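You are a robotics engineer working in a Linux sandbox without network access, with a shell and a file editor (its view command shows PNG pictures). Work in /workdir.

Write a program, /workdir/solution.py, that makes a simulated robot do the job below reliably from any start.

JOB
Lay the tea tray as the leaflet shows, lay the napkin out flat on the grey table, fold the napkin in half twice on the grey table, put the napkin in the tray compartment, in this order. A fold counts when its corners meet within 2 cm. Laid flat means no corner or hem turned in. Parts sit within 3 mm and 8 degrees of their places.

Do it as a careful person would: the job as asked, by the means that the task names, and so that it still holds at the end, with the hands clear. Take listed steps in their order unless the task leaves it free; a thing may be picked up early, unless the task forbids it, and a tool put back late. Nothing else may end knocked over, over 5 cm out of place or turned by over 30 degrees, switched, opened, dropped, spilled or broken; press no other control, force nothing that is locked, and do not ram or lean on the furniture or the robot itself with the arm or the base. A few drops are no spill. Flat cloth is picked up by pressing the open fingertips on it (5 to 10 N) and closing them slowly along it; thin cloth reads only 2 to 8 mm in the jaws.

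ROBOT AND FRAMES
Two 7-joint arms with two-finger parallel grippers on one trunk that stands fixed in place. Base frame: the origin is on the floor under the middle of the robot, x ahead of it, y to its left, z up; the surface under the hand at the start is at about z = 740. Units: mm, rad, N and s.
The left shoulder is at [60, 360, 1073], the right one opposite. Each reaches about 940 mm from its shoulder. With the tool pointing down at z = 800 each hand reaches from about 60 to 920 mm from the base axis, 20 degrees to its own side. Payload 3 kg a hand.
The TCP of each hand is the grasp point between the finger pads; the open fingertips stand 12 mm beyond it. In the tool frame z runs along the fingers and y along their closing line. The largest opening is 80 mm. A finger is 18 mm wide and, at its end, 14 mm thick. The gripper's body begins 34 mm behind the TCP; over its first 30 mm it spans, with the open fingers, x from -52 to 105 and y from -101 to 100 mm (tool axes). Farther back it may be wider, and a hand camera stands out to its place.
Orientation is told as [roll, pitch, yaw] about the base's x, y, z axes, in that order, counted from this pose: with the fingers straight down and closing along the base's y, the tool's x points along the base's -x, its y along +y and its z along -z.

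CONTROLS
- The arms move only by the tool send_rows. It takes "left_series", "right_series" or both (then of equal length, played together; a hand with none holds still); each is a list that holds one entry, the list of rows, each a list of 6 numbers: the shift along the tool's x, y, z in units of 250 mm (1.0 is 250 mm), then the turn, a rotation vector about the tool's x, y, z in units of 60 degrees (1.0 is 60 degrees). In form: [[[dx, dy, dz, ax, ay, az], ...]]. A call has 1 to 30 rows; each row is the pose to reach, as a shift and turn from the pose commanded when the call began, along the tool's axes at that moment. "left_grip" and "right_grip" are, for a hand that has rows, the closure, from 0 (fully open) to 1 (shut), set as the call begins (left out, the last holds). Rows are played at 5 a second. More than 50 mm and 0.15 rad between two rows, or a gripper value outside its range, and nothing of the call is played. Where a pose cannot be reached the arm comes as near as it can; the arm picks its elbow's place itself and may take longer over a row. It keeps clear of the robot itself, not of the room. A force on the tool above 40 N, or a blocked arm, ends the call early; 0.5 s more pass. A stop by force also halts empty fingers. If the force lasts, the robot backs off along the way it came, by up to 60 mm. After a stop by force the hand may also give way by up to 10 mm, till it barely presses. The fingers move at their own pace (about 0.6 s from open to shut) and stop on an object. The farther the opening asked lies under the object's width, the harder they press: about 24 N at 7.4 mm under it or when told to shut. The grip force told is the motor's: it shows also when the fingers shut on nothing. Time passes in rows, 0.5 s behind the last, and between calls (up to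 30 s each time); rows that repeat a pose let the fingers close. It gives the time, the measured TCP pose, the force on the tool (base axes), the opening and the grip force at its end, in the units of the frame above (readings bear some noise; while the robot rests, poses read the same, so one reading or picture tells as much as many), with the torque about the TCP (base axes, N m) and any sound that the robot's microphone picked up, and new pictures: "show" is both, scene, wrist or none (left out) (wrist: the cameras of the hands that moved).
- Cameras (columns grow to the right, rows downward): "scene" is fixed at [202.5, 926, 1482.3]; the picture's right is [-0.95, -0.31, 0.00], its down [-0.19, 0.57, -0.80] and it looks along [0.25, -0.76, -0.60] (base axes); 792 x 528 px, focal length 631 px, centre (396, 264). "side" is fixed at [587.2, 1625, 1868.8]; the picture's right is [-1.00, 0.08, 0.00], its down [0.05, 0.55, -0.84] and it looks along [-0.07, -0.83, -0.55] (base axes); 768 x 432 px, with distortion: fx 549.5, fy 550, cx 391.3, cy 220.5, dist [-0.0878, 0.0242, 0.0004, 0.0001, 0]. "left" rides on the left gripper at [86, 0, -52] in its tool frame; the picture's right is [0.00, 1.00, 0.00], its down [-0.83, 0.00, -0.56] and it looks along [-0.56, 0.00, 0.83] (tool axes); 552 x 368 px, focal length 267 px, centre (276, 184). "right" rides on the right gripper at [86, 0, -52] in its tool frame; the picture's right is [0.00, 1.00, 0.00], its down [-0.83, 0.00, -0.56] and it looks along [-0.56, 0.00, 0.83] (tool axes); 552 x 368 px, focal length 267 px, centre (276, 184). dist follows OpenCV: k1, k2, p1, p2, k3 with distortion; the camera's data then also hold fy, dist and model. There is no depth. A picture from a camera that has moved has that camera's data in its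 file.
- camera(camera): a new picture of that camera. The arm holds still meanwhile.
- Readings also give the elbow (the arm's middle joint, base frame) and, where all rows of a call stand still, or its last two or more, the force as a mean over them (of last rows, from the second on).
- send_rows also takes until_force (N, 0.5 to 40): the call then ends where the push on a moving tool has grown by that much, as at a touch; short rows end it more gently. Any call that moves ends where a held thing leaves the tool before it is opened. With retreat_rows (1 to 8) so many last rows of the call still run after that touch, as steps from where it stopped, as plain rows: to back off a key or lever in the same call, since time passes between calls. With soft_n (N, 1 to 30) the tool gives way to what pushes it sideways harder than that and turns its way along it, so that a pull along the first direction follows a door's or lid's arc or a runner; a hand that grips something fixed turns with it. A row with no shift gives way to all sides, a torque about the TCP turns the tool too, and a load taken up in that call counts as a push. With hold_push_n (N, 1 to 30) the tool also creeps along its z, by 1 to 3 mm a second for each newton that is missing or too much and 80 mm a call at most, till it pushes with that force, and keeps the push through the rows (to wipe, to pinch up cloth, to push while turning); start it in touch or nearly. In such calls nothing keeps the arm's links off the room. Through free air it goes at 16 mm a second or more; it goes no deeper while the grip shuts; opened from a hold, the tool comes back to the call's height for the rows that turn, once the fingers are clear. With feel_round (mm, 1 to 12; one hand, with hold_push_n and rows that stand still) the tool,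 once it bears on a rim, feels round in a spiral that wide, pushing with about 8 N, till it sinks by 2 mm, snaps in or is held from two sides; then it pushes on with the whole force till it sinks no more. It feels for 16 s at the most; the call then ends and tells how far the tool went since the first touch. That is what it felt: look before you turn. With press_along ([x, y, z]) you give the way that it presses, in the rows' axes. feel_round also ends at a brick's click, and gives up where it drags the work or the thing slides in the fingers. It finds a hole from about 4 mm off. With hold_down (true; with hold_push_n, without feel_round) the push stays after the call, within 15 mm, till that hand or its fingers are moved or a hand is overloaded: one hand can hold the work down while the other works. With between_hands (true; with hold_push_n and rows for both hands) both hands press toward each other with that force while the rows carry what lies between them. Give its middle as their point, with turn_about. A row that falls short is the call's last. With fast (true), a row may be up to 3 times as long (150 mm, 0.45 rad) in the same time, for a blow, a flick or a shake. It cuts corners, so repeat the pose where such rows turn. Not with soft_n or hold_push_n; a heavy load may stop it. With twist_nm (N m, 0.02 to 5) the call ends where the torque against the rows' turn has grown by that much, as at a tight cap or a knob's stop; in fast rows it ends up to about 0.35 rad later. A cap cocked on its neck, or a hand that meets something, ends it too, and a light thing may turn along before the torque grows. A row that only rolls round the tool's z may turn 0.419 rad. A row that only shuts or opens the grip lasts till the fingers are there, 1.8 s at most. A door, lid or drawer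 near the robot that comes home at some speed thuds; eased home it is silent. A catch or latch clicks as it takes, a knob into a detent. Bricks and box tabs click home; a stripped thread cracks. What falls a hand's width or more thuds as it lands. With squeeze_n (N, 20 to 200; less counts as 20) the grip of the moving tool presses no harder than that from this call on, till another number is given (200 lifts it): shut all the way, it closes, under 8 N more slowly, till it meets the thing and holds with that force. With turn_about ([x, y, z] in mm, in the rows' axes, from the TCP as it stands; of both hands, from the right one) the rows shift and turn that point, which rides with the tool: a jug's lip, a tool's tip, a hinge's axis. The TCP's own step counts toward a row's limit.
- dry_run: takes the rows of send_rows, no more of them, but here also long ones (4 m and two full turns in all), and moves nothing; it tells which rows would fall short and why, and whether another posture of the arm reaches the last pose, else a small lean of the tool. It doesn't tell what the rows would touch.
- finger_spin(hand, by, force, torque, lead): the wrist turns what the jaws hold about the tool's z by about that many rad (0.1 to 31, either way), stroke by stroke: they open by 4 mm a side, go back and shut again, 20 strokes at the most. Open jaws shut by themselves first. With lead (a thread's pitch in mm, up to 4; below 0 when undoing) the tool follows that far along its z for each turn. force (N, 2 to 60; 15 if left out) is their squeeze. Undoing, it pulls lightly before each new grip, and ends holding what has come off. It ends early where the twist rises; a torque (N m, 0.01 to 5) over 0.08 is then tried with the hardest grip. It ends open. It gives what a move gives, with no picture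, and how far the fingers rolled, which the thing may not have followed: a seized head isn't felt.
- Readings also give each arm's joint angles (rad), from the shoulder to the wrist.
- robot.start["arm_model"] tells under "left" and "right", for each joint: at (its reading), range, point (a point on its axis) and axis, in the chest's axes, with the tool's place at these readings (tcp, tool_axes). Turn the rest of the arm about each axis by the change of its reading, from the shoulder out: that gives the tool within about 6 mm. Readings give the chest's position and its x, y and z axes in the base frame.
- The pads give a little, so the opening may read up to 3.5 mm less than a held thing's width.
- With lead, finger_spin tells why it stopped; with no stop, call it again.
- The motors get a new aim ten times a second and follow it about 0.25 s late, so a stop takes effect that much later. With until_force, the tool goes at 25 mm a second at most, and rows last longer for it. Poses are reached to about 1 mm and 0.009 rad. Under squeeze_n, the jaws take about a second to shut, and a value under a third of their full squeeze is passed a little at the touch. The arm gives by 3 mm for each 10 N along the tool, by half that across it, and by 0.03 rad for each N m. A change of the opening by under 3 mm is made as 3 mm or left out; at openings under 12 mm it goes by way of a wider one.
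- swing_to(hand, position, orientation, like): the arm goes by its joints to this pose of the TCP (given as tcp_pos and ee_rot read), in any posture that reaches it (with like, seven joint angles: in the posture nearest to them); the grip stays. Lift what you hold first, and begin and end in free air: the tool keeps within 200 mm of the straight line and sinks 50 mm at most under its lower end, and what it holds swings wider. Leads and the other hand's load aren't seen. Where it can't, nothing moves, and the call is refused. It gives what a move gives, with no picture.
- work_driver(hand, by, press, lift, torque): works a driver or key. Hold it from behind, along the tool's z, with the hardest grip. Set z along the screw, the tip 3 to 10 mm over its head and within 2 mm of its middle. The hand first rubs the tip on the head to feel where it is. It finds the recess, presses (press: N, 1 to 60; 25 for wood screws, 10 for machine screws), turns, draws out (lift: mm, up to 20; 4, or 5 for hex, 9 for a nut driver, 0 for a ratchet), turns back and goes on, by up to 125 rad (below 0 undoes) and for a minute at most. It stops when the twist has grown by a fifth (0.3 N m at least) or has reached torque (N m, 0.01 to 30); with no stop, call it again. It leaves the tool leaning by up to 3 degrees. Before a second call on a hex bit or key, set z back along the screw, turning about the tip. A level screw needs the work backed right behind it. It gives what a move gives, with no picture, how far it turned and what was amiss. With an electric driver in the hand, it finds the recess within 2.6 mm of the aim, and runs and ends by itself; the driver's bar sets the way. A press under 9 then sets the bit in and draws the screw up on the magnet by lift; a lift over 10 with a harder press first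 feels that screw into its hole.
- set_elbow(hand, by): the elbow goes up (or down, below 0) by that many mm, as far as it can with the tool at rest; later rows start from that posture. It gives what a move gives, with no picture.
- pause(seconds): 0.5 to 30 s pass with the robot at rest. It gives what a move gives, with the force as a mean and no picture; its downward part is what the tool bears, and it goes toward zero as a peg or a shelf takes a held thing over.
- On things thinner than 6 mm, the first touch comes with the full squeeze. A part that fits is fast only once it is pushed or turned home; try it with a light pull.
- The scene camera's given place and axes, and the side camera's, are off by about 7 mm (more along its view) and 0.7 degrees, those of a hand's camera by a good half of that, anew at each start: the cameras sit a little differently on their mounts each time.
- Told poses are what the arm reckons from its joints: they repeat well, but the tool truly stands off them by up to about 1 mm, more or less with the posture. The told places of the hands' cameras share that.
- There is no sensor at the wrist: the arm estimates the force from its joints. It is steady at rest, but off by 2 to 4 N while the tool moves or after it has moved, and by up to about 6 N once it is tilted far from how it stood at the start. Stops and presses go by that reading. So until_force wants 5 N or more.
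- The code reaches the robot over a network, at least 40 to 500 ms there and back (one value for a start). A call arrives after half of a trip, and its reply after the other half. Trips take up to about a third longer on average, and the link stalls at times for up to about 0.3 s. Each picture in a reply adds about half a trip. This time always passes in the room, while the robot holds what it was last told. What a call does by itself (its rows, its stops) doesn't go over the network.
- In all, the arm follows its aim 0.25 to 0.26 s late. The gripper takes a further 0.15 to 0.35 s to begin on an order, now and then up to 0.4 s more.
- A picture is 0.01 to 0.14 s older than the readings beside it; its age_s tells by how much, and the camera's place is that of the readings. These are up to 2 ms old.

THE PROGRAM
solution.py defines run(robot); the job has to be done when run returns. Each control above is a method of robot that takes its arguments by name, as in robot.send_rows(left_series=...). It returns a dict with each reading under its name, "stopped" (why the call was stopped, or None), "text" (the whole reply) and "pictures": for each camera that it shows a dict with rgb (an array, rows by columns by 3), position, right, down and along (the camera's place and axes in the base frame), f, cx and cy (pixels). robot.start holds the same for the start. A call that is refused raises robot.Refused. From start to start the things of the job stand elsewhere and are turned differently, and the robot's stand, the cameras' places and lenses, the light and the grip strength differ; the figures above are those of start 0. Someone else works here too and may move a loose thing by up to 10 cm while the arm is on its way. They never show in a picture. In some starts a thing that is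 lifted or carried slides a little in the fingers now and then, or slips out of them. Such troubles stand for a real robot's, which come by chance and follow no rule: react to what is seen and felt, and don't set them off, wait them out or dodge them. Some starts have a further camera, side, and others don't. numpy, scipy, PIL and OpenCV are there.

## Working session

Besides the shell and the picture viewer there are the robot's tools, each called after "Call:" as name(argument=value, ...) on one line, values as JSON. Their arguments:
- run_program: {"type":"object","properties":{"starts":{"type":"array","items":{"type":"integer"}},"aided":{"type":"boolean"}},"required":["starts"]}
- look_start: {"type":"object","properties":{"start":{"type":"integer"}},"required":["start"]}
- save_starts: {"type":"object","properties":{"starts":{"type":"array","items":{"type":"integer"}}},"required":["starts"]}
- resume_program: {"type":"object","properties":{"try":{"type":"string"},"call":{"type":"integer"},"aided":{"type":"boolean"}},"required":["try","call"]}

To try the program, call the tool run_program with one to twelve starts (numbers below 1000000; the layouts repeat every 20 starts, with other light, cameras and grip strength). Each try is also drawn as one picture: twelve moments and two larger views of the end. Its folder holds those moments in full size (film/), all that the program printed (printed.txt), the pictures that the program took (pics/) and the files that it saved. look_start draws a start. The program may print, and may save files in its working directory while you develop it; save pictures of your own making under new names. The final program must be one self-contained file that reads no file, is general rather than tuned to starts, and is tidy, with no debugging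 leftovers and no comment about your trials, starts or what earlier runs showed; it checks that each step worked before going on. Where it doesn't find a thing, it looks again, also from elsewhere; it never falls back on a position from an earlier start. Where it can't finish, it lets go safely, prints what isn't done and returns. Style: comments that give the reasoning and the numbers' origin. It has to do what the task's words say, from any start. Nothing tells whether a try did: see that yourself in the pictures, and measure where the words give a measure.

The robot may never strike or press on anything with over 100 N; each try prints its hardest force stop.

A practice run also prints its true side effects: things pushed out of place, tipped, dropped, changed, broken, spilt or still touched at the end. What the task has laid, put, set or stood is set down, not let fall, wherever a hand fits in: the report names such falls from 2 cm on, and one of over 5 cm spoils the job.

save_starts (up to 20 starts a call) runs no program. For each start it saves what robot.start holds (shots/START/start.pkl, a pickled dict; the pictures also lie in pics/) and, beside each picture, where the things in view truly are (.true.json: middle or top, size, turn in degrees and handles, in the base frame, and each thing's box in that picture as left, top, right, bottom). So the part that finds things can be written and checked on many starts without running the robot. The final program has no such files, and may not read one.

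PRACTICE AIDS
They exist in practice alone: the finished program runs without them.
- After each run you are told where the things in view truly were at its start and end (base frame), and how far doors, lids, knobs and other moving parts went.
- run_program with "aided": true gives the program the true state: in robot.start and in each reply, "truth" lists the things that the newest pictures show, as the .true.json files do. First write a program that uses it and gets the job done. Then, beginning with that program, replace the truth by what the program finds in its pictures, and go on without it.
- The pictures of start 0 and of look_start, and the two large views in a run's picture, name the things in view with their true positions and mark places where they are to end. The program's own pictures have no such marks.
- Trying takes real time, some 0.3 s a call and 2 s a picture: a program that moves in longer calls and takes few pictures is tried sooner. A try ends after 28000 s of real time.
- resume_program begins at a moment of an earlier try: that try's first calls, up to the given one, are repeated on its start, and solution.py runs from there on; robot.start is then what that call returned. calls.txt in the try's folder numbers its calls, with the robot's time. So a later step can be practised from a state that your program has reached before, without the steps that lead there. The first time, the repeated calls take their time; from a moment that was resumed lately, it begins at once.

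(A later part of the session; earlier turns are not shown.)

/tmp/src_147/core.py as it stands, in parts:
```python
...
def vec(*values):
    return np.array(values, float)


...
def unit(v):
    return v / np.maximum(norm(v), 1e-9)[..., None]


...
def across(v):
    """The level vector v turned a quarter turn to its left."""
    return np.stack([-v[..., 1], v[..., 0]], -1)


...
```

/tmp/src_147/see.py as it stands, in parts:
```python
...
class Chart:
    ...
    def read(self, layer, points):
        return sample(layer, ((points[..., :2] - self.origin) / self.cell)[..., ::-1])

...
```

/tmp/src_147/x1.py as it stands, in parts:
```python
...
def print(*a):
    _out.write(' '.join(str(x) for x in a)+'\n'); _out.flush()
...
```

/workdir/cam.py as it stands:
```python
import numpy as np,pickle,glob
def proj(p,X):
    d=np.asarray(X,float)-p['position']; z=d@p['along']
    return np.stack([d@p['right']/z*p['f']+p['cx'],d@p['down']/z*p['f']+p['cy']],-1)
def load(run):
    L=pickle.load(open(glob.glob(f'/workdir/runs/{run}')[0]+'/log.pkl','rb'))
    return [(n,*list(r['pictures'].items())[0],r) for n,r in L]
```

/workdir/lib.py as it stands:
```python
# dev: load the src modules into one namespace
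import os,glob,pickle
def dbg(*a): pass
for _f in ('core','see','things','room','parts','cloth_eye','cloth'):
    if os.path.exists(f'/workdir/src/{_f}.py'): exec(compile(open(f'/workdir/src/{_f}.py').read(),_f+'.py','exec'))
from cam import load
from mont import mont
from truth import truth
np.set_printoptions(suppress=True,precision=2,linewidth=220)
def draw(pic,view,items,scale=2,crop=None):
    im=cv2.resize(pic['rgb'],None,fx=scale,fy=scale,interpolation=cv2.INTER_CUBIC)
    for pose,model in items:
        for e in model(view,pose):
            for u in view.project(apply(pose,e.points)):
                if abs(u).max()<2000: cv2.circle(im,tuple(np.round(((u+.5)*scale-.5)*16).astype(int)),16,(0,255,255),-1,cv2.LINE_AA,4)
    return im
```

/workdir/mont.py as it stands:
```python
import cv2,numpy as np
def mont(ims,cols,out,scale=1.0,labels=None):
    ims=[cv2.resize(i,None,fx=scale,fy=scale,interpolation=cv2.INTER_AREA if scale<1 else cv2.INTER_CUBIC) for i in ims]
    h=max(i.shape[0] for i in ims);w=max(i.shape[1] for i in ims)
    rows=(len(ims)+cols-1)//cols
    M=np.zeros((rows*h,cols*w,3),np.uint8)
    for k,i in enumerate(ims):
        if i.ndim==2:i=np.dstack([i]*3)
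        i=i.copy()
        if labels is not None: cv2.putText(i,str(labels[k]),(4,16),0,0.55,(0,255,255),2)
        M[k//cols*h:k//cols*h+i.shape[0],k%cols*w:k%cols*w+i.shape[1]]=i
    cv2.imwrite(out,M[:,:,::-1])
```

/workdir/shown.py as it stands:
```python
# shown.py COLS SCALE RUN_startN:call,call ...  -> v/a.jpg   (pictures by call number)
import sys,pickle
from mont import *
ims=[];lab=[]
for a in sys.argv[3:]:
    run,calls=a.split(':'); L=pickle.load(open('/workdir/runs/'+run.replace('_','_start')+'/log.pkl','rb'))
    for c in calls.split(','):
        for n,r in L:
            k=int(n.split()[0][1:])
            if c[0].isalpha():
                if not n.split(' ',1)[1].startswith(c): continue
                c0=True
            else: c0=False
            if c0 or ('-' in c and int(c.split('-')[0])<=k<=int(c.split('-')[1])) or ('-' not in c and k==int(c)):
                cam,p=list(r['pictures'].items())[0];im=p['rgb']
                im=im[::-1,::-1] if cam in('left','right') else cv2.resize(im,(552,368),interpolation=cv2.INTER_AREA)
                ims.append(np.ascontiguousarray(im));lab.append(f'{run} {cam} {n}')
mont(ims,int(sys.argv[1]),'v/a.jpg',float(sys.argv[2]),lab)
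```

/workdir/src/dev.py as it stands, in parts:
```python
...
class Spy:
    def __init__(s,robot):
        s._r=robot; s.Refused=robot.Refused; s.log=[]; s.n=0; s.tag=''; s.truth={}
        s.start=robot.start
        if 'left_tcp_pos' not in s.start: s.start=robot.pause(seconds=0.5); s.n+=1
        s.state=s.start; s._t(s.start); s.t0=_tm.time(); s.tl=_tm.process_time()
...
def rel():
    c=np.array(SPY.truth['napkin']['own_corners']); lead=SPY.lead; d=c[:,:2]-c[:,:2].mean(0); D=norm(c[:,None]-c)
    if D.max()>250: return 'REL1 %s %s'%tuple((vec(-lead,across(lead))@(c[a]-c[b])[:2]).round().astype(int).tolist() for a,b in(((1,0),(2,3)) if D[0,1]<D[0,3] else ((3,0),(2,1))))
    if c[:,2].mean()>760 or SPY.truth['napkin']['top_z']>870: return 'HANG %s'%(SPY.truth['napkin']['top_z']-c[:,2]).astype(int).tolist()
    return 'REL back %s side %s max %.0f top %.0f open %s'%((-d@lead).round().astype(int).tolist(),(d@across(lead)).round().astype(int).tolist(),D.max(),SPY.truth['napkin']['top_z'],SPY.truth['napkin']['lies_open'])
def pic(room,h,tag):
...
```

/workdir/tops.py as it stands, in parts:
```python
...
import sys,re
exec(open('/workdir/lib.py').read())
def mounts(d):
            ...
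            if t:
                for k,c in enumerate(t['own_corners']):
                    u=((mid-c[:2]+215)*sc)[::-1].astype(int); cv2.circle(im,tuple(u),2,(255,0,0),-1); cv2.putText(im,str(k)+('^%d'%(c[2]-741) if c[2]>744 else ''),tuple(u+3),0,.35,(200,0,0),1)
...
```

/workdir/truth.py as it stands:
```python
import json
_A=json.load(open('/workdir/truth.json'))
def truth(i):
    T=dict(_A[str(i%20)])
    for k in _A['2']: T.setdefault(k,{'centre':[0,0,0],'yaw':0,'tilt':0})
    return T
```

Call:
run_program(starts=[2,4,13,14,17,22,24,33,34,38], aided=true)

```text
start 2: the program ran to its end; ended at 440 s after 242 calls; force stops 1, the hardest at 40 N; side effects: none; picture: runs/147_start2/film.png
truly, at the start (base frame, mm): tea tray middle [515.0, -254.0, 752.0], turned 79.0 degrees; clay teapot middle [615.0, 443.0, 779.0], turned 145.0 degrees; tea infuser middle [436.0, 505.0, 773.0], turned -90.0 degrees; teapot lid middle [485.0, 409.0, 763.0], turned -137.0 degrees; cup saucer middle [383.0, 351.0, 756.0], turned -161.0 degrees; tea cup middle [361.0, 426.0, 769.0], turned -144.0 degrees; napkin middle [503.0, 99.0, 762.0], its own corners [[417.0, 90.0, 741.0], [461.0, 169.0, 741.0], [540.0, 165.0, 741.0], [539.0, -22.0, 741.0]], 25% lying open; grey table top [635.0, 58.0, 740.0], turned 90.0 degrees; tray compartment top [569.0, -265.0, 748.0], turned 79.0 degrees; leaflet middle [841.0, 131.0, 873.0], turned -86.0 degrees; white parts board middle [483.0, 425.0, 744.0], turned -76.0 degrees
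truly, at the end (base frame, mm): tea tray middle [515.0, -254.0, 752.0], turned 79.0 degrees; clay teapot middle [615.0, 443.0, 779.0], turned 145.0 degrees; tea infuser middle [436.0, 505.0, 773.0], turned -90.0 degrees; teapot lid middle [485.0, 409.0, 763.0], turned -137.0 degrees; cup saucer middle [383.0, 351.0, 756.0], turned -161.0 degrees; tea cup middle [361.0, 426.0, 769.0], turned -144.0 degrees; napkin middle [524.0, 49.0, 742.0], its own corners [[411.0, -90.0, 741.0], [699.0, 56.0, 751.0], [700.0, 49.0, 757.0], [416.0, -95.0, 744.0]], 51% lying open; grey table top [635.0, 58.0, 740.0], turned 90.0 degrees; tray compartment top [569.0, -265.0, 748.0], turned 79.0 degrees; leaflet middle [841.0, 131.0, 873.0], turned -86.0 degrees; white parts board middle [483.0, 425.0, 744.0], turned -76.0 degrees

start 4: the program ran to its end; ended at 557 s after 278 calls; force stops 1, the hardest at 40 N; side effects: none; picture: runs/147_start4/film.png
truly, at the start (base frame, mm): tea tray middle [487.0, -267.0, 752.0], turned -155.0 degrees; clay teapot middle [574.0, 445.0, 779.0], turned -70.0 degrees; tea infuser middle [434.0, 510.0, 773.0], turned -89.0 degrees; teapot lid middle [435.0, 426.0, 763.0], turned -89.0 degrees; cup saucer middle [319.0, 388.0, 756.0], turned 29.0 degrees; tea cup middle [351.0, 514.0, 769.0], turned -89.0 degrees; napkin middle [508.0, 66.0, 761.0], its own corners [[414.0, 42.0, 741.0], [453.0, 141.0, 741.0], [524.0, 125.0, 743.0], [541.0, -47.0, 741.0]], 28% lying open; grey table top [585.0, 58.0, 740.0], turned 90.0 degrees; tray compartment top [464.0, -217.0, 748.0], turned -155.0 degrees; leaflet middle [809.0, 93.0, 873.0], turned -90.0 degrees
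truly, at the end (base frame, mm): tea tray middle [487.0, -267.0, 752.0], turned -155.0 degrees; clay teapot middle [574.0, 445.0, 779.0], turned -70.0 degrees; tea infuser middle [434.0, 510.0, 773.0], turned -89.0 degrees; teapot lid middle [435.0, 426.0, 763.0], turned -89.0 degrees; cup saucer middle [319.0, 388.0, 756.0], turned 29.0 degrees; tea cup middle [351.0, 514.0, 769.0], turned -89.0 degrees; napkin middle [460.0, -215.0, 756.0], its own corners [[540.0, -269.0, 759.0], [557.0, -245.0, 749.0], [556.0, -255.0, 756.0], [551.0, -257.0, 759.0]], 22% lying open; grey table top [585.0, 58.0, 740.0], turned 90.0 degrees; tray compartment top [464.0, -217.0, 748.0], turned -155.0 degrees; white parts board middle [449.0, 469.0, 744.0], turned -89.0 degrees

start 13: the program ran to its end; ended at 420 s after 216 calls; force stops 3, the hardest at 40 N; side effects: te napkin on the floor; picture: runs/147_start13/film.png
truly, at the start (base frame, mm): tea tray middle [512.0, -479.0, 752.0], turned 5.0 degrees; clay teapot middle [593.0, 273.0, 776.0], turned 35.0 degrees; tea infuser middle [342.0, 188.0, 773.0], turned 162.0 degrees; teapot lid middle [436.0, 341.0, 761.0], turned -153.0 degrees; cup saucer middle [319.0, 268.0, 756.0], turned -97.0 degrees; tea cup middle [321.0, 371.0, 763.0], turned -172.0 degrees; napkin middle [526.0, -53.0, 757.0], its own corners [[439.0, -66.0, 741.0], [486.0, 32.0, 741.0], [578.0, 22.0, 747.0], [536.0, -169.0, 741.0]], 26% lying open; grey table top [585.0, -92.0, 740.0], turned 90.0 degrees; tray compartment top [516.0, -534.0, 748.0], turned 5.0 degrees; leaflet middle [770.0, -33.0, 873.0], turned -93.0 degrees; white parts board middle [435.0, 242.0, 744.0], turned -95.0 degrees
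truly, at the end (base frame, mm): tea tray middle [512.0, -479.0, 752.0], turned 5.0 degrees; clay teapot middle [593.0, 273.0, 776.0], turned 35.0 degrees; tea infuser middle [325.0, 203.0, 773.0], turned 132.0 degrees; teapot lid middle [436.0, 341.0, 761.0], turned -153.0 degrees; cup saucer middle [319.0, 268.0, 756.0], turned -97.0 degrees; tea cup middle [321.0, 371.0, 763.0], turned -172.0 degrees; napkin middle [290.0, 7.0, 14.0], its own corners [[243.0, -87.0, 1.0], [240.0, 176.0, 8.0], [418.0, 127.0, 19.0], [361.0, -156.0, 1.0]], 45% lying open; grey table top [585.0, -92.0, 740.0], turned 90.0 degrees; tray compartment top [516.0, -534.0, 748.0], turned 5.0 degrees; leaflet middle [770.0, -33.0, 873.0], turned -93.0 degrees; white parts board middle [435.0, 242.0, 744.0], turned -95.0 degrees
"the napkin is not to be seen")
<run_path>.Failed: the napkin is not to be seen

start 14: the program ran to its end; ended at 904 s after 497 calls; force stops 1, the hardest at 40 N; side effects: none; picture: runs/147_start14/film.png
truly, at the start (base frame, mm): tea tray middle [461.0, -254.0, 752.0], turned -140.0 degrees; clay teapot middle [557.0, 378.0, 776.0], turned 45.0 degrees; tea infuser middle [435.0, 451.0, 773.0], turned -4.0 degrees; teapot lid middle [304.0, 462.0, 763.0], turned -14.0 degrees; cup saucer middle [357.0, 383.0, 756.0], turned 85.0 degrees; tea cup middle [306.0, 591.0, 762.0], turned 98.0 degrees; napkin middle [465.0, 148.0, 761.0], its own corners [[376.0, 139.0, 741.0], [393.0, 242.0, 741.0], [484.0, 214.0, 741.0], [492.0, 15.0, 741.0]], 28% lying open; grey table top [585.0, 108.0, 740.0], turned 90.0 degrees; tray compartment top [426.0, -212.0, 748.0], turned -140.0 degrees; leaflet middle [822.0, 89.0, 873.0], turned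 -90.0 degrees; white parts board middle [437.0, 476.0, 744.0], turned -86.0 degrees
truly, at the end (base frame, mm): tea tray middle [461.0, -254.0, 752.0], turned -140.0 degrees; clay teapot middle [783.0, 398.0, 771.0], turned 40.0 degrees; tea infuser middle [435.0, 451.0, 773.0], turned -4.0 degrees; teapot lid middle [304.0, 462.0, 763.0], turned -14.0 degrees; cup saucer middle [358.0, 383.0, 756.0], turned 85.0 degrees; tea cup middle [306.0, 591.0, 762.0], turned 98.0 degrees; napkin middle [315.0, -184.0, 760.0], its own corners [[344.0, -42.0, 741.0], [324.0, -157.0, 773.0], [486.0, -215.0, 751.0], [308.0, -266.0, 754.0]], 33% lying open; grey table top [585.0, 108.0, 740.0], turned 90.0 degrees; tray compartment top [426.0, -212.0, 748.0], turned -140.0 degrees; white parts board middle [437.0, 476.0, 744.0], turned -86.0 degrees

start 17: the program ran to its end; ended at 512 s after 270 calls; force stops 2, the hardest at 40 N; side effects: none; picture: runs/147_start17/film.png
truly, at the start (base frame, mm): tea tray middle [471.0, -337.0, 752.0], turned -73.0 degrees; clay teapot middle [577.0, 449.0, 779.0], turned 123.0 degrees; tea infuser middle [450.0, 445.0, 773.0], turned 44.0 degrees; teapot lid middle [533.0, 282.0, 763.0], turned 82.0 degrees; cup saucer middle [298.0, 273.0, 748.0], turned 162.0 degrees; tea cup middle [340.0, 421.0, 769.0], turned -66.0 degrees; napkin middle [511.0, 36.0, 759.0], its own corners [[425.0, 22.0, 741.0], [467.0, 114.0, 741.0], [571.0, 110.0, 741.0], [547.0, -93.0, 741.0]], 25% lying open; grey table top [585.0, 8.0, 740.0], turned 90.0 degrees; tray compartment top [419.0, -353.0, 748.0], turned -73.0 degrees; leaflet middle [752.0, 77.0, 873.0], turned -86.0 degrees; white parts board middle [470.0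, 365.0, 744.0], turned -86.0 degrees
truly, at the end (base frame, mm): tea tray middle [471.0, -337.0, 752.0], turned -73.0 degrees; clay teapot middle [577.0, 449.0, 779.0], turned 123.0 degrees; tea infuser middle [450.0, 445.0, 773.0], turned 44.0 degrees; teapot lid middle [533.0, 282.0, 763.0], turned 82.0 degrees; cup saucer middle [298.0, 273.0, 748.0], turned 162.0 degrees; tea cup middle [340.0, 421.0, 769.0], turned -66.0 degrees; napkin middle [399.0, -354.0, 752.0], its own corners [[486.0, -408.0, 753.0], [504.0, -379.0, 753.0], [499.0, -396.0, 752.0], [481.0, -412.0, 749.0]], 27% lying open; grey table top [585.0, 8.0, 740.0], turned 90.0 degrees; tray compartment top [419.0, -353.0, 748.0], turned -73.0 degrees; white parts board middle [470.0, 365.0, 744.0], turned -86.0 degrees

start 22: the program ran to its end; ended at 695 s after 403 calls; force stops 0; side effects: none; picture: runs/147_start22/film.png
truly, at the start (base frame, mm): tea tray middle [515.0, -254.0, 752.0], turned 79.0 degrees; clay teapot middle [615.0, 443.0, 779.0], turned 145.0 degrees; tea infuser middle [436.0, 505.0, 773.0], turned -90.0 degrees; teapot lid middle [485.0, 409.0, 763.0], turned -137.0 degrees; cup saucer middle [383.0, 351.0, 756.0], turned -161.0 degrees; tea cup middle [361.0, 426.0, 769.0], turned -144.0 degrees; napkin middle [503.0, 99.0, 762.0], its own corners [[417.0, 90.0, 741.0], [461.0, 169.0, 741.0], [540.0, 165.0, 741.0], [539.0, -22.0, 741.0]], 25% lying open; grey table top [635.0, 58.0, 740.0], turned 90.0 degrees; tray compartment top [569.0, -265.0, 748.0], turned 79.0 degrees; leaflet middle [841.0, 131.0, 873.0], turned -86.0 degrees; white parts board middle [483.0, 425.0, 744.0], turned -76.0 degrees
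truly, at the end (base frame, mm): tea tray middle [515.0, -254.0, 752.0], turned 79.0 degrees; clay teapot middle [615.0, 443.0, 779.0], turned 145.0 degrees; tea infuser middle [436.0, 505.0, 773.0], turned -90.0 degrees; teapot lid middle [485.0, 409.0, 763.0], turned -137.0 degrees; cup saucer middle [383.0, 351.0, 756.0], turned -161.0 degrees; tea cup middle [361.0, 426.0, 769.0], turned -144.0 degrees; napkin middle [592.0, -244.0, 761.0], its own corners [[620.0, -335.0, 750.0], [627.0, -330.0, 760.0], [627.0, -336.0, 754.0], [628.0, -336.0, 763.0]], 17% lying open; grey table top [635.0, 58.0, 740.0], turned 90.0 degrees; tray compartment top [569.0, -265.0, 748.0], turned 79.0 degrees; white parts board middle [483.0, 425.0, 744.0], turned -76.0 degrees

start 24: the program ran to its end; ended at 665 s after 322 calls; force stops 1, the hardest at 40 N; side effects: none; picture: runs/147_start24/film.png
truly, at the start (base frame, mm): tea tray middle [487.0, -267.0, 752.0], turned -155.0 degrees; clay teapot middle [574.0, 445.0, 779.0], turned -70.0 degrees; tea infuser middle [434.0, 510.0, 773.0], turned -89.0 degrees; teapot lid middle [435.0, 426.0, 763.0], turned -89.0 degrees; cup saucer middle [319.0, 388.0, 756.0], turned 29.0 degrees; tea cup middle [351.0, 514.0, 769.0], turned -89.0 degrees; napkin middle [508.0, 66.0, 761.0], its own corners [[414.0, 42.0, 741.0], [453.0, 141.0, 741.0], [524.0, 125.0, 743.0], [541.0, -47.0, 741.0]], 28% lying open; grey table top [585.0, 58.0, 740.0], turned 90.0 degrees; tray compartment top [464.0, -217.0, 748.0], turned -155.0 degrees; leaflet middle [809.0, 93.0, 873.0], turned -90.0 degrees
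truly, at the end (base frame, mm): tea tray middle [487.0, -267.0, 752.0], turned -155.0 degrees; clay teapot middle [574.0, 445.0, 779.0], turned -70.0 degrees; tea infuser middle [434.0, 510.0, 773.0], turned -89.0 degrees; teapot lid middle [435.0, 426.0, 763.0], turned -89.0 degrees; cup saucer middle [319.0, 388.0, 756.0], turned 29.0 degrees; tea cup middle [351.0, 514.0, 769.0], turned -89.0 degrees; napkin middle [465.0, -191.0, 759.0], its own corners [[566.0, -227.0, 754.0], [562.0, -222.0, 766.0], [563.0, -220.0, 768.0], [550.0, -198.0, 750.0]], 19% lying open; grey table top [585.0, 58.0, 740.0], turned 90.0 degrees; tray compartment top [464.0, -217.0, 748.0], turned -155.0 degrees; white parts board middle [449.0, 469.0, 744.0], turned -89.0 degrees

start 33: the program ran to its end; ended at 555 s after 301 calls; force stops 1, the hardest at 40 N; side effects: none; picture: runs/147_start33/film.png
truly, at the start (base frame, mm): tea tray middle [512.0, -479.0, 752.0], turned 5.0 degrees; clay teapot middle [593.0, 273.0, 776.0], turned 35.0 degrees; tea infuser middle [342.0, 188.0, 773.0], turned 162.0 degrees; teapot lid middle [436.0, 341.0, 761.0], turned -153.0 degrees; cup saucer middle [319.0, 268.0, 756.0], turned -97.0 degrees; tea cup middle [321.0, 371.0, 763.0], turned -172.0 degrees; napkin middle [526.0, -53.0, 757.0], its own corners [[439.0, -66.0, 741.0], [486.0, 32.0, 741.0], [578.0, 22.0, 747.0], [536.0, -169.0, 741.0]], 26% lying open; grey table top [585.0, -92.0, 740.0], turned 90.0 degrees; tray compartment top [516.0, -534.0, 748.0], turned 5.0 degrees; leaflet middle [770.0, -33.0, 873.0], turned -93.0 degrees; white parts board middle [435.0, 242.0, 744.0], turned -95.0 degrees
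truly, at the end (base frame, mm): tea tray middle [512.0, -479.0, 752.0], turned 5.0 degrees; clay teapot middle [598.0, 286.0, 776.0], turned 23.0 degrees; tea infuser middle [323.0, 205.0, 773.0], turned 168.0 degrees; teapot lid middle [436.0, 341.0, 761.0], turned -153.0 degrees; cup saucer middle [319.0, 268.0, 756.0], turned -97.0 degrees; tea cup middle [321.0, 371.0, 763.0], turned -172.0 degrees; napkin middle [506.0, -47.0, 743.0], its own corners [[639.0, 124.0, 741.0], [621.0, -154.0, 741.0], [366.0, -204.0, 748.0], [328.0, 78.0, 741.0]], 88% lying open; grey table top [585.0, -92.0, 740.0], turned 90.0 degrees; tray compartment top [516.0, -534.0, 748.0], turned 5.0 degrees; leaflet middle [770.0, -33.0, 873.0], turned -93.0 degrees; white parts board middle [435.0, 242.0, 744.0], turned -95.0 degrees
"the napkin does not lie flat")
<run_path>.Failed: the napkin does not lie flat

start 34: the program ran to its end; ended at 771 s after 415 calls; force stops 2, the hardest at 40 N; side effects: none; picture: runs/147_start34/film.png
truly, at the start (base frame, mm): tea tray middle [461.0, -254.0, 752.0], turned -140.0 degrees; clay teapot middle [557.0, 378.0, 776.0], turned 45.0 degrees; tea infuser middle [435.0, 451.0, 773.0], turned -4.0 degrees; teapot lid middle [304.0, 462.0, 763.0], turned -14.0 degrees; cup saucer middle [357.0, 383.0, 756.0], turned 85.0 degrees; tea cup middle [306.0, 591.0, 762.0], turned 98.0 degrees; napkin middle [465.0, 148.0, 761.0], its own corners [[376.0, 139.0, 741.0], [393.0, 242.0, 741.0], [484.0, 214.0, 741.0], [492.0, 15.0, 741.0]], 28% lying open; grey table top [585.0, 108.0, 740.0], turned 90.0 degrees; tray compartment top [426.0, -212.0, 748.0], turned -140.0 degrees; leaflet middle [822.0, 89.0, 873.0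], turned -90.0 degrees; white parts board middle [437.0, 476.0, 744.0], turned -86.0 degrees
truly, at the end (base frame, mm): tea tray middle [461.0, -254.0, 752.0], turned -140.0 degrees; clay teapot middle [729.0, 430.0, 771.0], turned 83.0 degrees; tea infuser middle [435.0, 451.0, 773.0], turned -4.0 degrees; teapot lid middle [304.0, 462.0, 763.0], turned -14.0 degrees; cup saucer middle [357.0, 383.0, 756.0], turned 85.0 degrees; tea cup middle [306.0, 591.0, 762.0], turned 98.0 degrees; napkin middle [416.0, -212.0, 757.0], its own corners [[523.0, -217.0, 754.0], [510.0, -232.0, 749.0], [515.0, -219.0, 754.0], [518.0, -210.0, 755.0]], 22% lying open; grey table top [585.0, 108.0, 740.0], turned 90.0 degrees; tray compartment top [426.0, -212.0, 748.0], turned -140.0 degrees; white parts board middle [437.0, 476.0, 744.0], turned -86.0 degrees

start 38: the program ran to its end; ended at 592 s after 307 calls; force stops 3, the hardest at 40 N; side effects: none; picture: runs/147_start38/film.png
truly, at the start (base frame, mm): tea tray middle [530.0, -303.0, 752.0], turned 163.0 degrees; clay teapot middle [626.0, 449.0, 779.0], turned -149.0 degrees; tea infuser middle [468.0, 487.0, 773.0], turned -1.0 degrees; teapot lid middle [492.0, 337.0, 763.0], turned 88.0 degrees; cup saucer middle [415.0, 356.0, 756.0], turned -87.0 degrees; tea cup middle [337.0, 418.0, 763.0], turned -44.0 degrees; napkin middle [519.0, 101.0, 761.0], its own corners [[427.0, 98.0, 741.0], [463.0, 197.0, 741.0], [544.0, 165.0, 741.0], [595.0, -29.0, 741.0]], 28% lying open; grey table top [635.0, 58.0, 740.0], turned 90.0 degrees; tray compartment top [546.0, -250.0, 748.0], turned 163.0 degrees; white parts board middle [510.0, 406.0, 744.0], turned -87.0 degrees; leaflet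 middle [842.0, 113.0, 873.0], turned -84.0 degrees
truly, at the end (base frame, mm): tea tray middle [530.0, -303.0, 752.0], turned 163.0 degrees; clay teapot middle [626.0, 449.0, 779.0], turned -149.0 degrees; tea infuser middle [468.0, 487.0, 773.0], turned -1.0 degrees; teapot lid middle [492.0, 337.0, 763.0], turned 88.0 degrees; cup saucer middle [415.0, 356.0, 756.0], turned -87.0 degrees; tea cup middle [337.0, 418.0, 763.0], turned -44.0 degrees; napkin middle [432.0, 33.0, 742.0], its own corners [[603.0, -113.0, 741.0], [307.0, -54.0, 741.0], [268.0, 165.0, 720.0], [571.0, 201.0, 741.0]], 88% lying open; grey table top [635.0, 58.0, 740.0], turned 90.0 degrees; tray compartment top [546.0, -250.0, 748.0], turned 163.0 degrees; white parts board middle [510.0, 406.0, 744.0], turned -87.0 degrees; leaflet middle [842.0, 113.0, 873.0], turned -84.0 degrees
"the napkin does not lie flat")
<run_path>.Failed: the napkin does not lie flat
```

```bash
cd /workdir; cat > sp.sh <<'E'
#!/bin/bash
# sp.sh RUN starts... : one line per start: spread and action
r=$1; shift; for s in "$@"; do echo -n "$s: "; grep -E '^SEE|^DO |^FAILED|^FOLD 1|passed its' runs/${r}_start$s/out.txt | sed -E '/^FOLD 1/,$d' | sed -E 's/^SEE ([0-9]+) call ([0-9]+) spread 0?([0-9]*\.?[0-9]?[0-9]?).*/\3/; s/^DO ([a-z]+) (.*) [0-9.-]+ \[.(left|right).*/\1\2/; s/np.int64//; s/.*passed its.*/!/; s/^drag//; s/FAILED.*/FAILED/' | tr -d "'(), " | tr '\n' ' '; echo; done
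E
chmod +x sp.sh; ./sp.sh 147 2 4 13 14 17 22 24 33 34 38; for s in 2 4 14 17 22 24 34; do echo "$s: $(grep -E '^REL|^KNOCK|^FOLD|^STOW|^FAILED|passed its' runs/147_start$s/out.txt | sed -n '/^FOLD 1/,$p' | sed -E 's/.*passed its.*/!/; s/ open.*//; s/REL back//; s/ side//; s/ top.*//; s/^(FOLD .|STOW).*/\1/; s/^KNOCK.* /K/' | tr -d ',' | tr '\n' ' ')"; done
```

```text
2: .25 13 .50 02 .65 12 .79 03 .87 01 .92 03 .94 scrape3 1 23 1.05 square 1.07 
4: .27 23 .48 02 .57 13 .82 01 1.02 DOforcedturn160-160 1.01 skim7 1.02 23 1.03 square 1.05 
13: .26 02 .38 13 .70 01 .85 scrape3 ! .52 23 .71 13 ! .83 pleat01 .79 pleat00.65 .74 pleat00.35 .77 scrape5 ! 
14: .27 23 .40 02 .56 01 .77 03 .91 unfurl1 .82 pleat11 .89 01 .95 scrape3 1.01 skim3 1.01 skim1 1 tweak3 .98 03 1.02 tweak1 1 turn 1.01 scrape3 1.05 DOforcedturn160-160 1.05 scrape3 .97 23 1.06 
17: .26 02 .41 13 .82 12 .90 scrape3 ! .73 23 .92 01 1.03 23 1.05 
22: .25 13 .49 02 .62 12 .82 03 .88 01 .92 03 .93 scrape3 .95 pleat11 .93 23 1.04 square 1.06 DOforcedturn0 .74 02 .93 23 1.04 01 1.05 
24: .28 23 .49 02 .74 01 .85 03 .76 12 .85 02 .93 pleat11 .94 skim2 .94 scrape3 .98 23 1.02 
33: .25 12 .42 01 .60 02 ! .56 13 .63 12 .76 01 .83 pleat11 .89 23 1.01 03 1.01 tweak1 .98 unfurl1 .9 pleat10.65 .97 tweak0 .95 unfurl7 .89 turn .92 
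34: .27 23 .38 02 .52 01 .68 02 ! .76 03 .93 01 1 tweak0 1 23 1.03 square 1.04 tweak0 1.02 turn 1.03 03 1.05 turn 1.04 tweak0 1 pleat11 1.03 
38: .27 02 .40 13 .75 12 .86 03 .86 scrape3 ! .46 23 ! .57 01 .82 pleat01 .82 scrape5 ! .39 02 .59 23 .78 turn .89 skim5 .89 unfurl5 .80 pleat00.65 .79 
2: FOLD 1 ! REL1 [7 -2] [7 2] FOLD 2 FAILED the hands do not get down to the napkin REL1 [7 -2] [7 2] 
4: FOLD 1 REL1 [-4 -5] [-4 -3] FOLD 2 !  [-10 4 8 -2] [5 -8 -2 5] max 20 K168.6  [-6 4 7 -5] [4 -8 -2 6] max 16 STOW  [-15 10 5 0] [7 -8 1 0] max 31 
14: FOLD 1 REL1 [-26 -28] [8 3] FOLD 2  [34 15 -12 -37] [-56 -58 51 62] max 138 K196.3  [37 18 -21 -35] [-56 -58 52 62] max 138 STOW !  [68 -23 61 -106] [-111 -37 113 34] max 227 
17: FOLD 1 REL1 [-2 1] [5 -2] FOLD 2  [-7 16 6 -15] [6 -13 3 4] max 35 K173.9 !  [-6 14 5 -14] [5 -14 4 5] max 33 STOW  [-9 17 7 -15] [7 -16 -1 9] max 40 
22: FOLD 1 REL1 [-7 -1] [3 -1] FOLD 2  [-7 0 4 4] [6 -3 0 -3] max 14 K162.8  [-6 0 3 3] [6 -3 0 -3] max 12 STOW  [-5 1 2 3] [2 -4 1 1] max 15 
24: FOLD 1 REL1 [6 -3] [8 -2] FOLD 2  [1 2 5 -9] [5 -10 -3 9] max 22 K163.0 !  [1 2 4 -8] [4 -10 -4 8] max 21 STOW  [0 -1 1 0] [12 5 4 -21] max 33 
34: FOLD 1 REL1 [-6 4] [-2 6] FOLD 2  [7 -11 -2 6] [1 1 1 -3] max 18 K161.7 !  [7 -11 -2 6] [1 1 1 -3] max 18 STOW  [7 -13 -1 7] [2 5 -1 -6] max 24 
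```

```bash
cd /workdir && cat > cl.sh <<'E'
#!/bin/bash
# compact call lines from stdin
sed -E "s/ send_rows//; s/ (rt|t|cpu)[0-9.]+//g; s/the force on.*/STOP/; s/stopped in //; s/'//g; s/(left|right)_grip/g/g; s/hold_push_n/P/; s/(\.[0-9][0-9])[0-9]+/\1/g; s/like: \[[^]]*\]//; s/ +/ /g; s/([0-9]{3})\.[0-9],/\1,/g" | cut -c1-${1:-170}
E
chmod +x cl.sh; for s in 13 17 38; do grep -m1 -B4 -A1 "passed its" runs/147_start$s/out.txt | ./cl.sh; echo; done; for s in 2 4 17 24 34; do grep -B1 "passed its" runs/147_start$s/out.txt | tail -2| ./cl.sh; done;  grep -B3 "^FAILED" runs/147_start2/out.txt | ./cl.sh 330
```

```text
 #79 R[483,-10.3,839.4][0.0,-0.13,0.0] w79.9 F[-0.8,0.1,0.7] 
 #80 {g: 0.0} R[484,-10.5,759.2][0.0,-0.13,0.0] w79.9 F[-1.5,-0.1,1.2] 
 #81 R[483,-9.8,753.4][0.0,-0.13,-0.0] w79.9 F[-4.4,-1.5,6.8] 
 #82 {P: 6} R[483,-9.7,753.4][0.0,-0.13,-0.01] w79.9 F[-2.24,-1.35,5.47] 
 #83 {P: 6} R[484,-9.6,753.3][0.0,-0.13,-0.0] w79.9 F[-0.1,-0.2,1.2] row 2 (right hand): STOP
 #84 R[484,-9.1,843.1][-0.0,-0.13,-0.0] w79.9 F[0.0,-0.7,0.2] 

 #77 L[485,51.8,838.9][0.0,-0.0,-0.0] w79.6 F[0.0,0.2,0.0] 
 #78 {g: 0.0} L[484,52.3,757.8][-0.0,0.0,0.0] w79.6 F[2.3,1.9,2.6] 
 #79 L[485,51.6,752.4][0.0,0.0,0.0] w79.6 F[1.5,1.5,3.5] 
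 #80 {P: 6} L[485,51.6,752.4][0.0,0.0,0.0] w79.8 F[0.67,2.15,6.11] 
 #81 {P: 6} L[492,51.5,752.4][0.0,0.0,0.0] w79.6 F[0.7,3.5,5.2] row 3 (left hand): STOP
 #82 L[491,51.4,841.8][-0.0,0.0,0.0] w79.6 F[2.2,-0.2,-1.4] 

 #95 L[535,88.9,838.7][0.0,0.0,-0.0] w79.9 F[-1.8,0.3,0.7] 
 #96 {g: 0.0} L[535,89.0,757.0][0.0,0.0,0.0] w79.9 F[-0.7,-2.2,-1.3] 
 #97 L[535,88.8,752.1][0.0,0.0,-0.0] w79.9 F[-1.0,-1.6,-1.2] 
 #98 {P: 6} L[535,88.4,752.0][0.0,0.0,-0.0] w79.9 F[-3.53,-0.36,6.74] 
 #99 {P: 6} L[550,88.0,752.3][0.0,0.0,0.0] w79.9 F[-2.1,1.4,2.7] row 3 (left hand): STOP
 #100 L[550,88.2,841.2][-0.0,-0.0,0.0] w79.9 F[-0.1,0.3,-0.5] 

 #206 {g: 0.62, g: 0.62} L[632,176,770.0][0.01,-0.13,-2.68] w30.0 F[0.26,-0.61,0.39] R[358,40.6,769.3][0.0,-0.0,0.46] w30.4 F[-0.06,-0.58,-0.49] 
 #207 L[610,222,755.1][-0.0,-0.13,-2.68] w30.0 F[1.3,0.6,-1.6] R[335,86.0,752.6][0.0,-0.0,0.46] w30.4 F[-1.3,0.0,0.3] row 13 (right hand): STOP
 #206 {P: 15.0} L[471,152,756.2][0.0,-0.36,-1.13] w64.1 F[-1.28,0.97,13.56] R[533,26.0,754.5][-0.0,0.0,2.01] w63.7 F[-2.71,-2.0,12.81] 
 #207 {g: 0.62, g: 0.62, P: 15.0} L[472,152,756.0][0.0,-0.36,-1.13] w27.0 F[-0.5,-1.7,12.5] R[534,27.0,754.6][-0.0,0.0,2.01] w30.2 F[-1.4,-0.2,3.0] row 1 (left hand): STO
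 #234 L[290,-54.8,754.3][0.0,-0.28,0.06] w30.0 F[0.7,-0.28,6.92] R[508,-41.0,754.5][0.0,-0.28,-3.08] w30.2 F[-3.01,-3.45,3.7] 
 #235 L[296,-54.0,754.4][0.0,-0.28,0.06] w30.0 F[3.3,0.3,-0.2] R[481,-42.9,754.4][0.0,-0.28,-3.08] w30.0 F[-1.9,-0.8,4.1] row 13 (left hand): STOP
 #286 L[562,14.3,754.1][0.0,-0.28,3.14] w30.6 F[-0.35,2.66,4.1] R[354,14.7,754.2][0.0,-0.28,0.0] w29.9 F[-0.78,-3.38,7.19] 
 #287 L[530,13.7,754.2][-0.0,-0.28,-3.14] w30.3 F[-0.4,2.1,-0.2] R[364,13.9,754.2][0.0,-0.28,0.0] w29.9 F[-0.9,-1.3,3.7] row 18 (left hand): STOP
 #379 L[579,39.1,755.2][0.0,0.5,0.0] w30.5 F[-2.27,1.8,5.85] R[370,39.3,754.4][0.0,-0.28,0.0] w29.8 F[-2.65,0.57,4.21] 
 #380 L[556,38.4,754.9][0.0,0.5,0.0] w27.6 F[-0.2,-2.3,0.9] R[376,39.6,754.3][0.0,-0.28,-0.0] w30.0 F[-1.3,-0.6,-1.2] row 11 (right hand): STOP
 #230 swing_to {hand: right, } R[555,-10.6,890.1][-0.0,-0.0,2.05] w80.2 F[-0.5,0.4,0.5] 
 #231 R[555,-10.8,838.8][-0.0,-0.0,2.05] w80.2 F[-1.0,-0.2,-0.2] 
 #232 {g: 0.46, g: 0.46} L[491,119,824.0][-0.0,-0.36,-1.1] w42.9 F[0.9,1.3,-2.4] R[556,-11.7,820.2][0.01,0.01,2.04] w42.9 F[-0.8,0.2,-1.3] row 5 (left hand): the arm was blocked (arm near the other arm); the commanded pose is now the measured one 
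FAILED the hands do not get down to the napkin
```

```bash
cd /workdir && python3 tops.py 147 13,17,38 "3:9" 0.42 6
```

```text
(no output)
```

View /workdir/v/a.jpg

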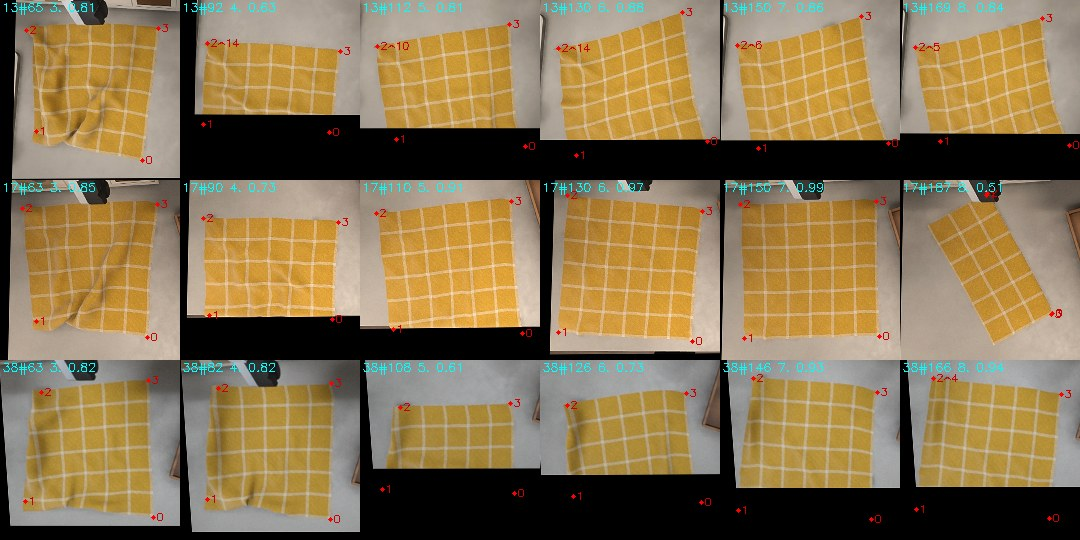

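```bash
cd /workdir && cat > hang.py <<'E'
exec(open('/workdir/lib.py').read())
import sys
for a in sys.argv[1:]:
    L=pickle.load(open('runs/%s/log.pkl'%a.replace('_','_start'),'rb')); o=a
    H=[r for n,r in L if n.split()[1:]==['hang']]; D=[r for n,r in L if n.split()[1:]==['down']]
    for r in H[1:2]+D[:1]:
        C=vec(*[t for t in r['truth'] if t['name']=='napkin'][0]['own_corners']); l,q=(vec(*r['state'][h+'_tcp_pos']) for h in HANDS); u=unit((q-l)[:2]); d=C-C.mean(0)
        o+=' | %s side %s'%((-d[:,2] if r is H[1] else d[:,:2]@across(u)).round().astype(int),(d[:,:2]@u).round().astype(int))
    print(' '.join(o.split()))
E
python3 hang.py 144_6{0,1,2,4,8,9} 147_{17,24,4,22,34}; for s in 17 24 4 22 34; do grep "^SHUT" runs/147_start$s/out.txt | tail -2 | sed 's/SHUT.*off//; s/ w \[[^]]*\]//' | tr -d ',' | tr '\n' ' '; echo; done; python3 tops.py 147 4,14,17,24,34 "-5:" 0.42 5
```

```text
144_60 | [ 6 0 -4 -2] side [ 9 -13 -6 11] | [ 4 1 4 -9] side [ 8 -10 -8 11]
144_61 | [ 5 4 -2 -7] side [-4 -5 5 4] | [ 2 4 4 -9] side [-3 -3 3 3]
144_62 | [ 14 6 -12 -7] side [ -3 -14 7 10] | [ 14 11 -11 -15] side [ -5 -11 6 10]
144_64 | [ 4 6 -3 -8] side [-5 -8 8 5] | [ 2 7 5 -14] side [-4 -7 5 6]
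144_68 | [12 -2 -4 -8] side [-4 -4 8 -1] | [ 12 1 2 -15] side [-7 -3 5 4]
144_69 | [12 -4 -4 -4] side [-8 -2 10 0] | [ 9 0 3 -12] side [-8 0 7 2]
147_17 | [-4 11 -1 -7] side [ 7 -15 4 4] | [ -6 15 6 -14] side [ 5 -13 3 5]
147_24 | [ 3 1 -2 -3] side [ 5 -13 -1 9] | [ 1 2 5 -9] side [ 5 -10 -3 9]
147_4 | [-5 5 8 -8] side [ 3 -8 -2 6] | [-10 4 8 -2] side [ 5 -8 -1 5]
147_22 | [-4 -4 6 2] side [ 5 -3 -4 2] | [-7 0 4 4] side [ 6 -3 0 -3]
147_34 | [ 0 -6 2 4] side [ 5 -1 0 -3] | [ 7 -12 -2 6] side [ 2 1 1 -3]
SHUT0 [161 -162 -163 162]  [1.1 0.3] draw [-25 20 26 -27] lat [2 -3 0 2] 
SHUT0 [164 -160 -162 161]  [0.4 1.8] draw [-27 30 29 -26] lat [2 6 6 -1] 
SHUT0 [166 161 -165 -162]  [1.2 0.3] draw [-27 -22 20 28] lat [2 0 -3 1] 
SHUT0 [162 161 -164 -163]  [0.4 1.0] draw [-26 -26 30 30] lat [1 2 5 5] 
SHUT0 [-164 158 164 -161]  [0.8 1.5] draw [33 -27 -30 30] lat [5 2 6 5] 
```

View /workdir/v/a.jpg

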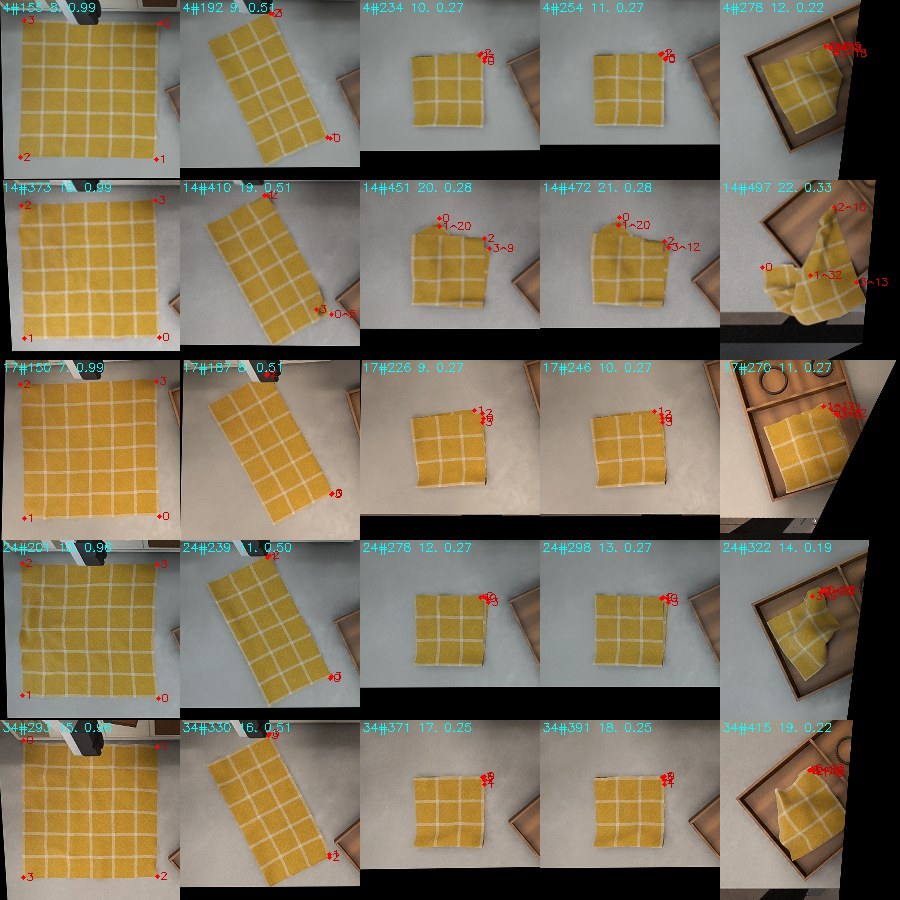

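```bash
cd /workdir && for s in 4 24 34 17 22; do sed -n '/^STOW/,$p' runs/147_start$s/out.txt | grep -E "hold_push|PIC" | ./cl.sh 100 | sed 's/\]\[[^]]*\]/]/' | tail -7 | tr '\n' ' '; echo; done; python3 shown.py 5 0.42 147_4:277 147_24:321 147_34:414 147_22:402 147_17:269 144_60:top$(($(grep -c ^SEE runs/144_start60/out.txt)-1)). 144_61:514 144_68:top$(($(grep -c ^SEE runs/144_start68/out.txt)-1)).
```

```text
 #260 {P: 15.0} R[492,30.9,755.6] w79.9 F[-2.94,-2.4,13.83]   #261 {g: 1.0, P: 15.0} R[492,31.5,755.7] w6.8 F[-1.21,-1.67,15.34]  PIC shut w 6.8 HANG [19, 18, 16, 0] PIC lift w 3.6 HANG [33, 9, 7, 1] PIC hang w 3.6 HANG [33, 8, 6, 1]  #270 {P: 15.0} R[500,-230,765.0] w3.2 F[-1.52,-1.38,13.57]   #271 {g: 0.05, P: 15.0} R[501,-229,763.3] w75.6 F[0.05,1.06,14.43]  
 #304 {P: 15.0} R[491,22.4,754.9] w79.6 F[-1.95,-2.94,13.73]   #305 {g: 1.0, P: 15.0} R[492,23.4,755.1] w5.8 F[-0.14,-3.05,14.93]  PIC shut w 5.8 REL back [-1, -4, 3, 3] side [12, -12, -4, 4] max 32 top 775 open 0.19 PIC lift w 3.7 HANG [25, 8, 8, 48] PIC hang w 3.7 HANG [25, 8, 7, 52]  #314 {P: 15.0} R[500,-229,764.8] w3.7 F[0.12,-1.59,13.97]   #315 {g: 0.05, P: 15.0} R[500,-229,763.3] w75.5 F[0.18,-3.85,13.56]  
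 #397 {P: 15.0} R[511,45.1,755.7] w79.9 F[-2.98,-1.43,13.61]   #398 {g: 1.0, P: 15.0} R[512,45.4,755.8] w7.4 F[-1.25,-0.85,14.86]  PIC shut w 7.4 HANG [13, 22, 17, 11] PIC lift w 4.1 HANG [18, 36, 21, 15] PIC hang w 4.1 HANG [17, 35, 20, 15]  #407 {P: 15.0} R[465,-214,764.1] w3.8 F[-1.77,0.33,12.6]   #408 {g: 0.05, P: 15.0} R[466,-213,763.6] w75.4 F[-1.71,1.26,14.8]  
 #252 {P: 15.0} R[440,-41.1,755.3] w80.0 F[-4.6,-2.8,14.31]   #253 {g: 1.0, P: 15.0} R[441,-41.6,755.7] w5.4 F[-3.24,-3.71,14.71]  PIC shut w 5.4 HANG [15, 12, 4, 19] PIC lift w 5.2 HANG [18, 17, 4, 23] PIC hang w 5.0 HANG [18, 16, 4, 23]  #262 {P: 15.0} R[454,-370,763.6] w5.2 F[-1.0,-2.41,12.58]   #263 {g: 0.05, P: 15.0} R[454,-369,763.2] w76.0 F[-2.43,0.95,15.37]  
 #386 {P: 15.0} R[512,-3.0,755.2] w80.0 F[-1.26,-0.42,14.05]   #387 {g: 1.0, P: 15.0} R[513,-2.8,755.2] w4.1 F[0.11,0.76,14.83]  PIC shut w 4.1 HANG [22, 14, 8, 0] PIC lift w 4.0 HANG [24, 16, 8, 0] PIC hang w 4.0 HANG [24, 16, 9, 0]  #395 {P: 15.0} R[590,-296,765.0] w4.0 F[-0.74,0.58,13.89]   #396 {g: 0.05, P: 15.0} R[591,-296,763.6] w75.9 F[-0.82,-1.05,14.34]  
```

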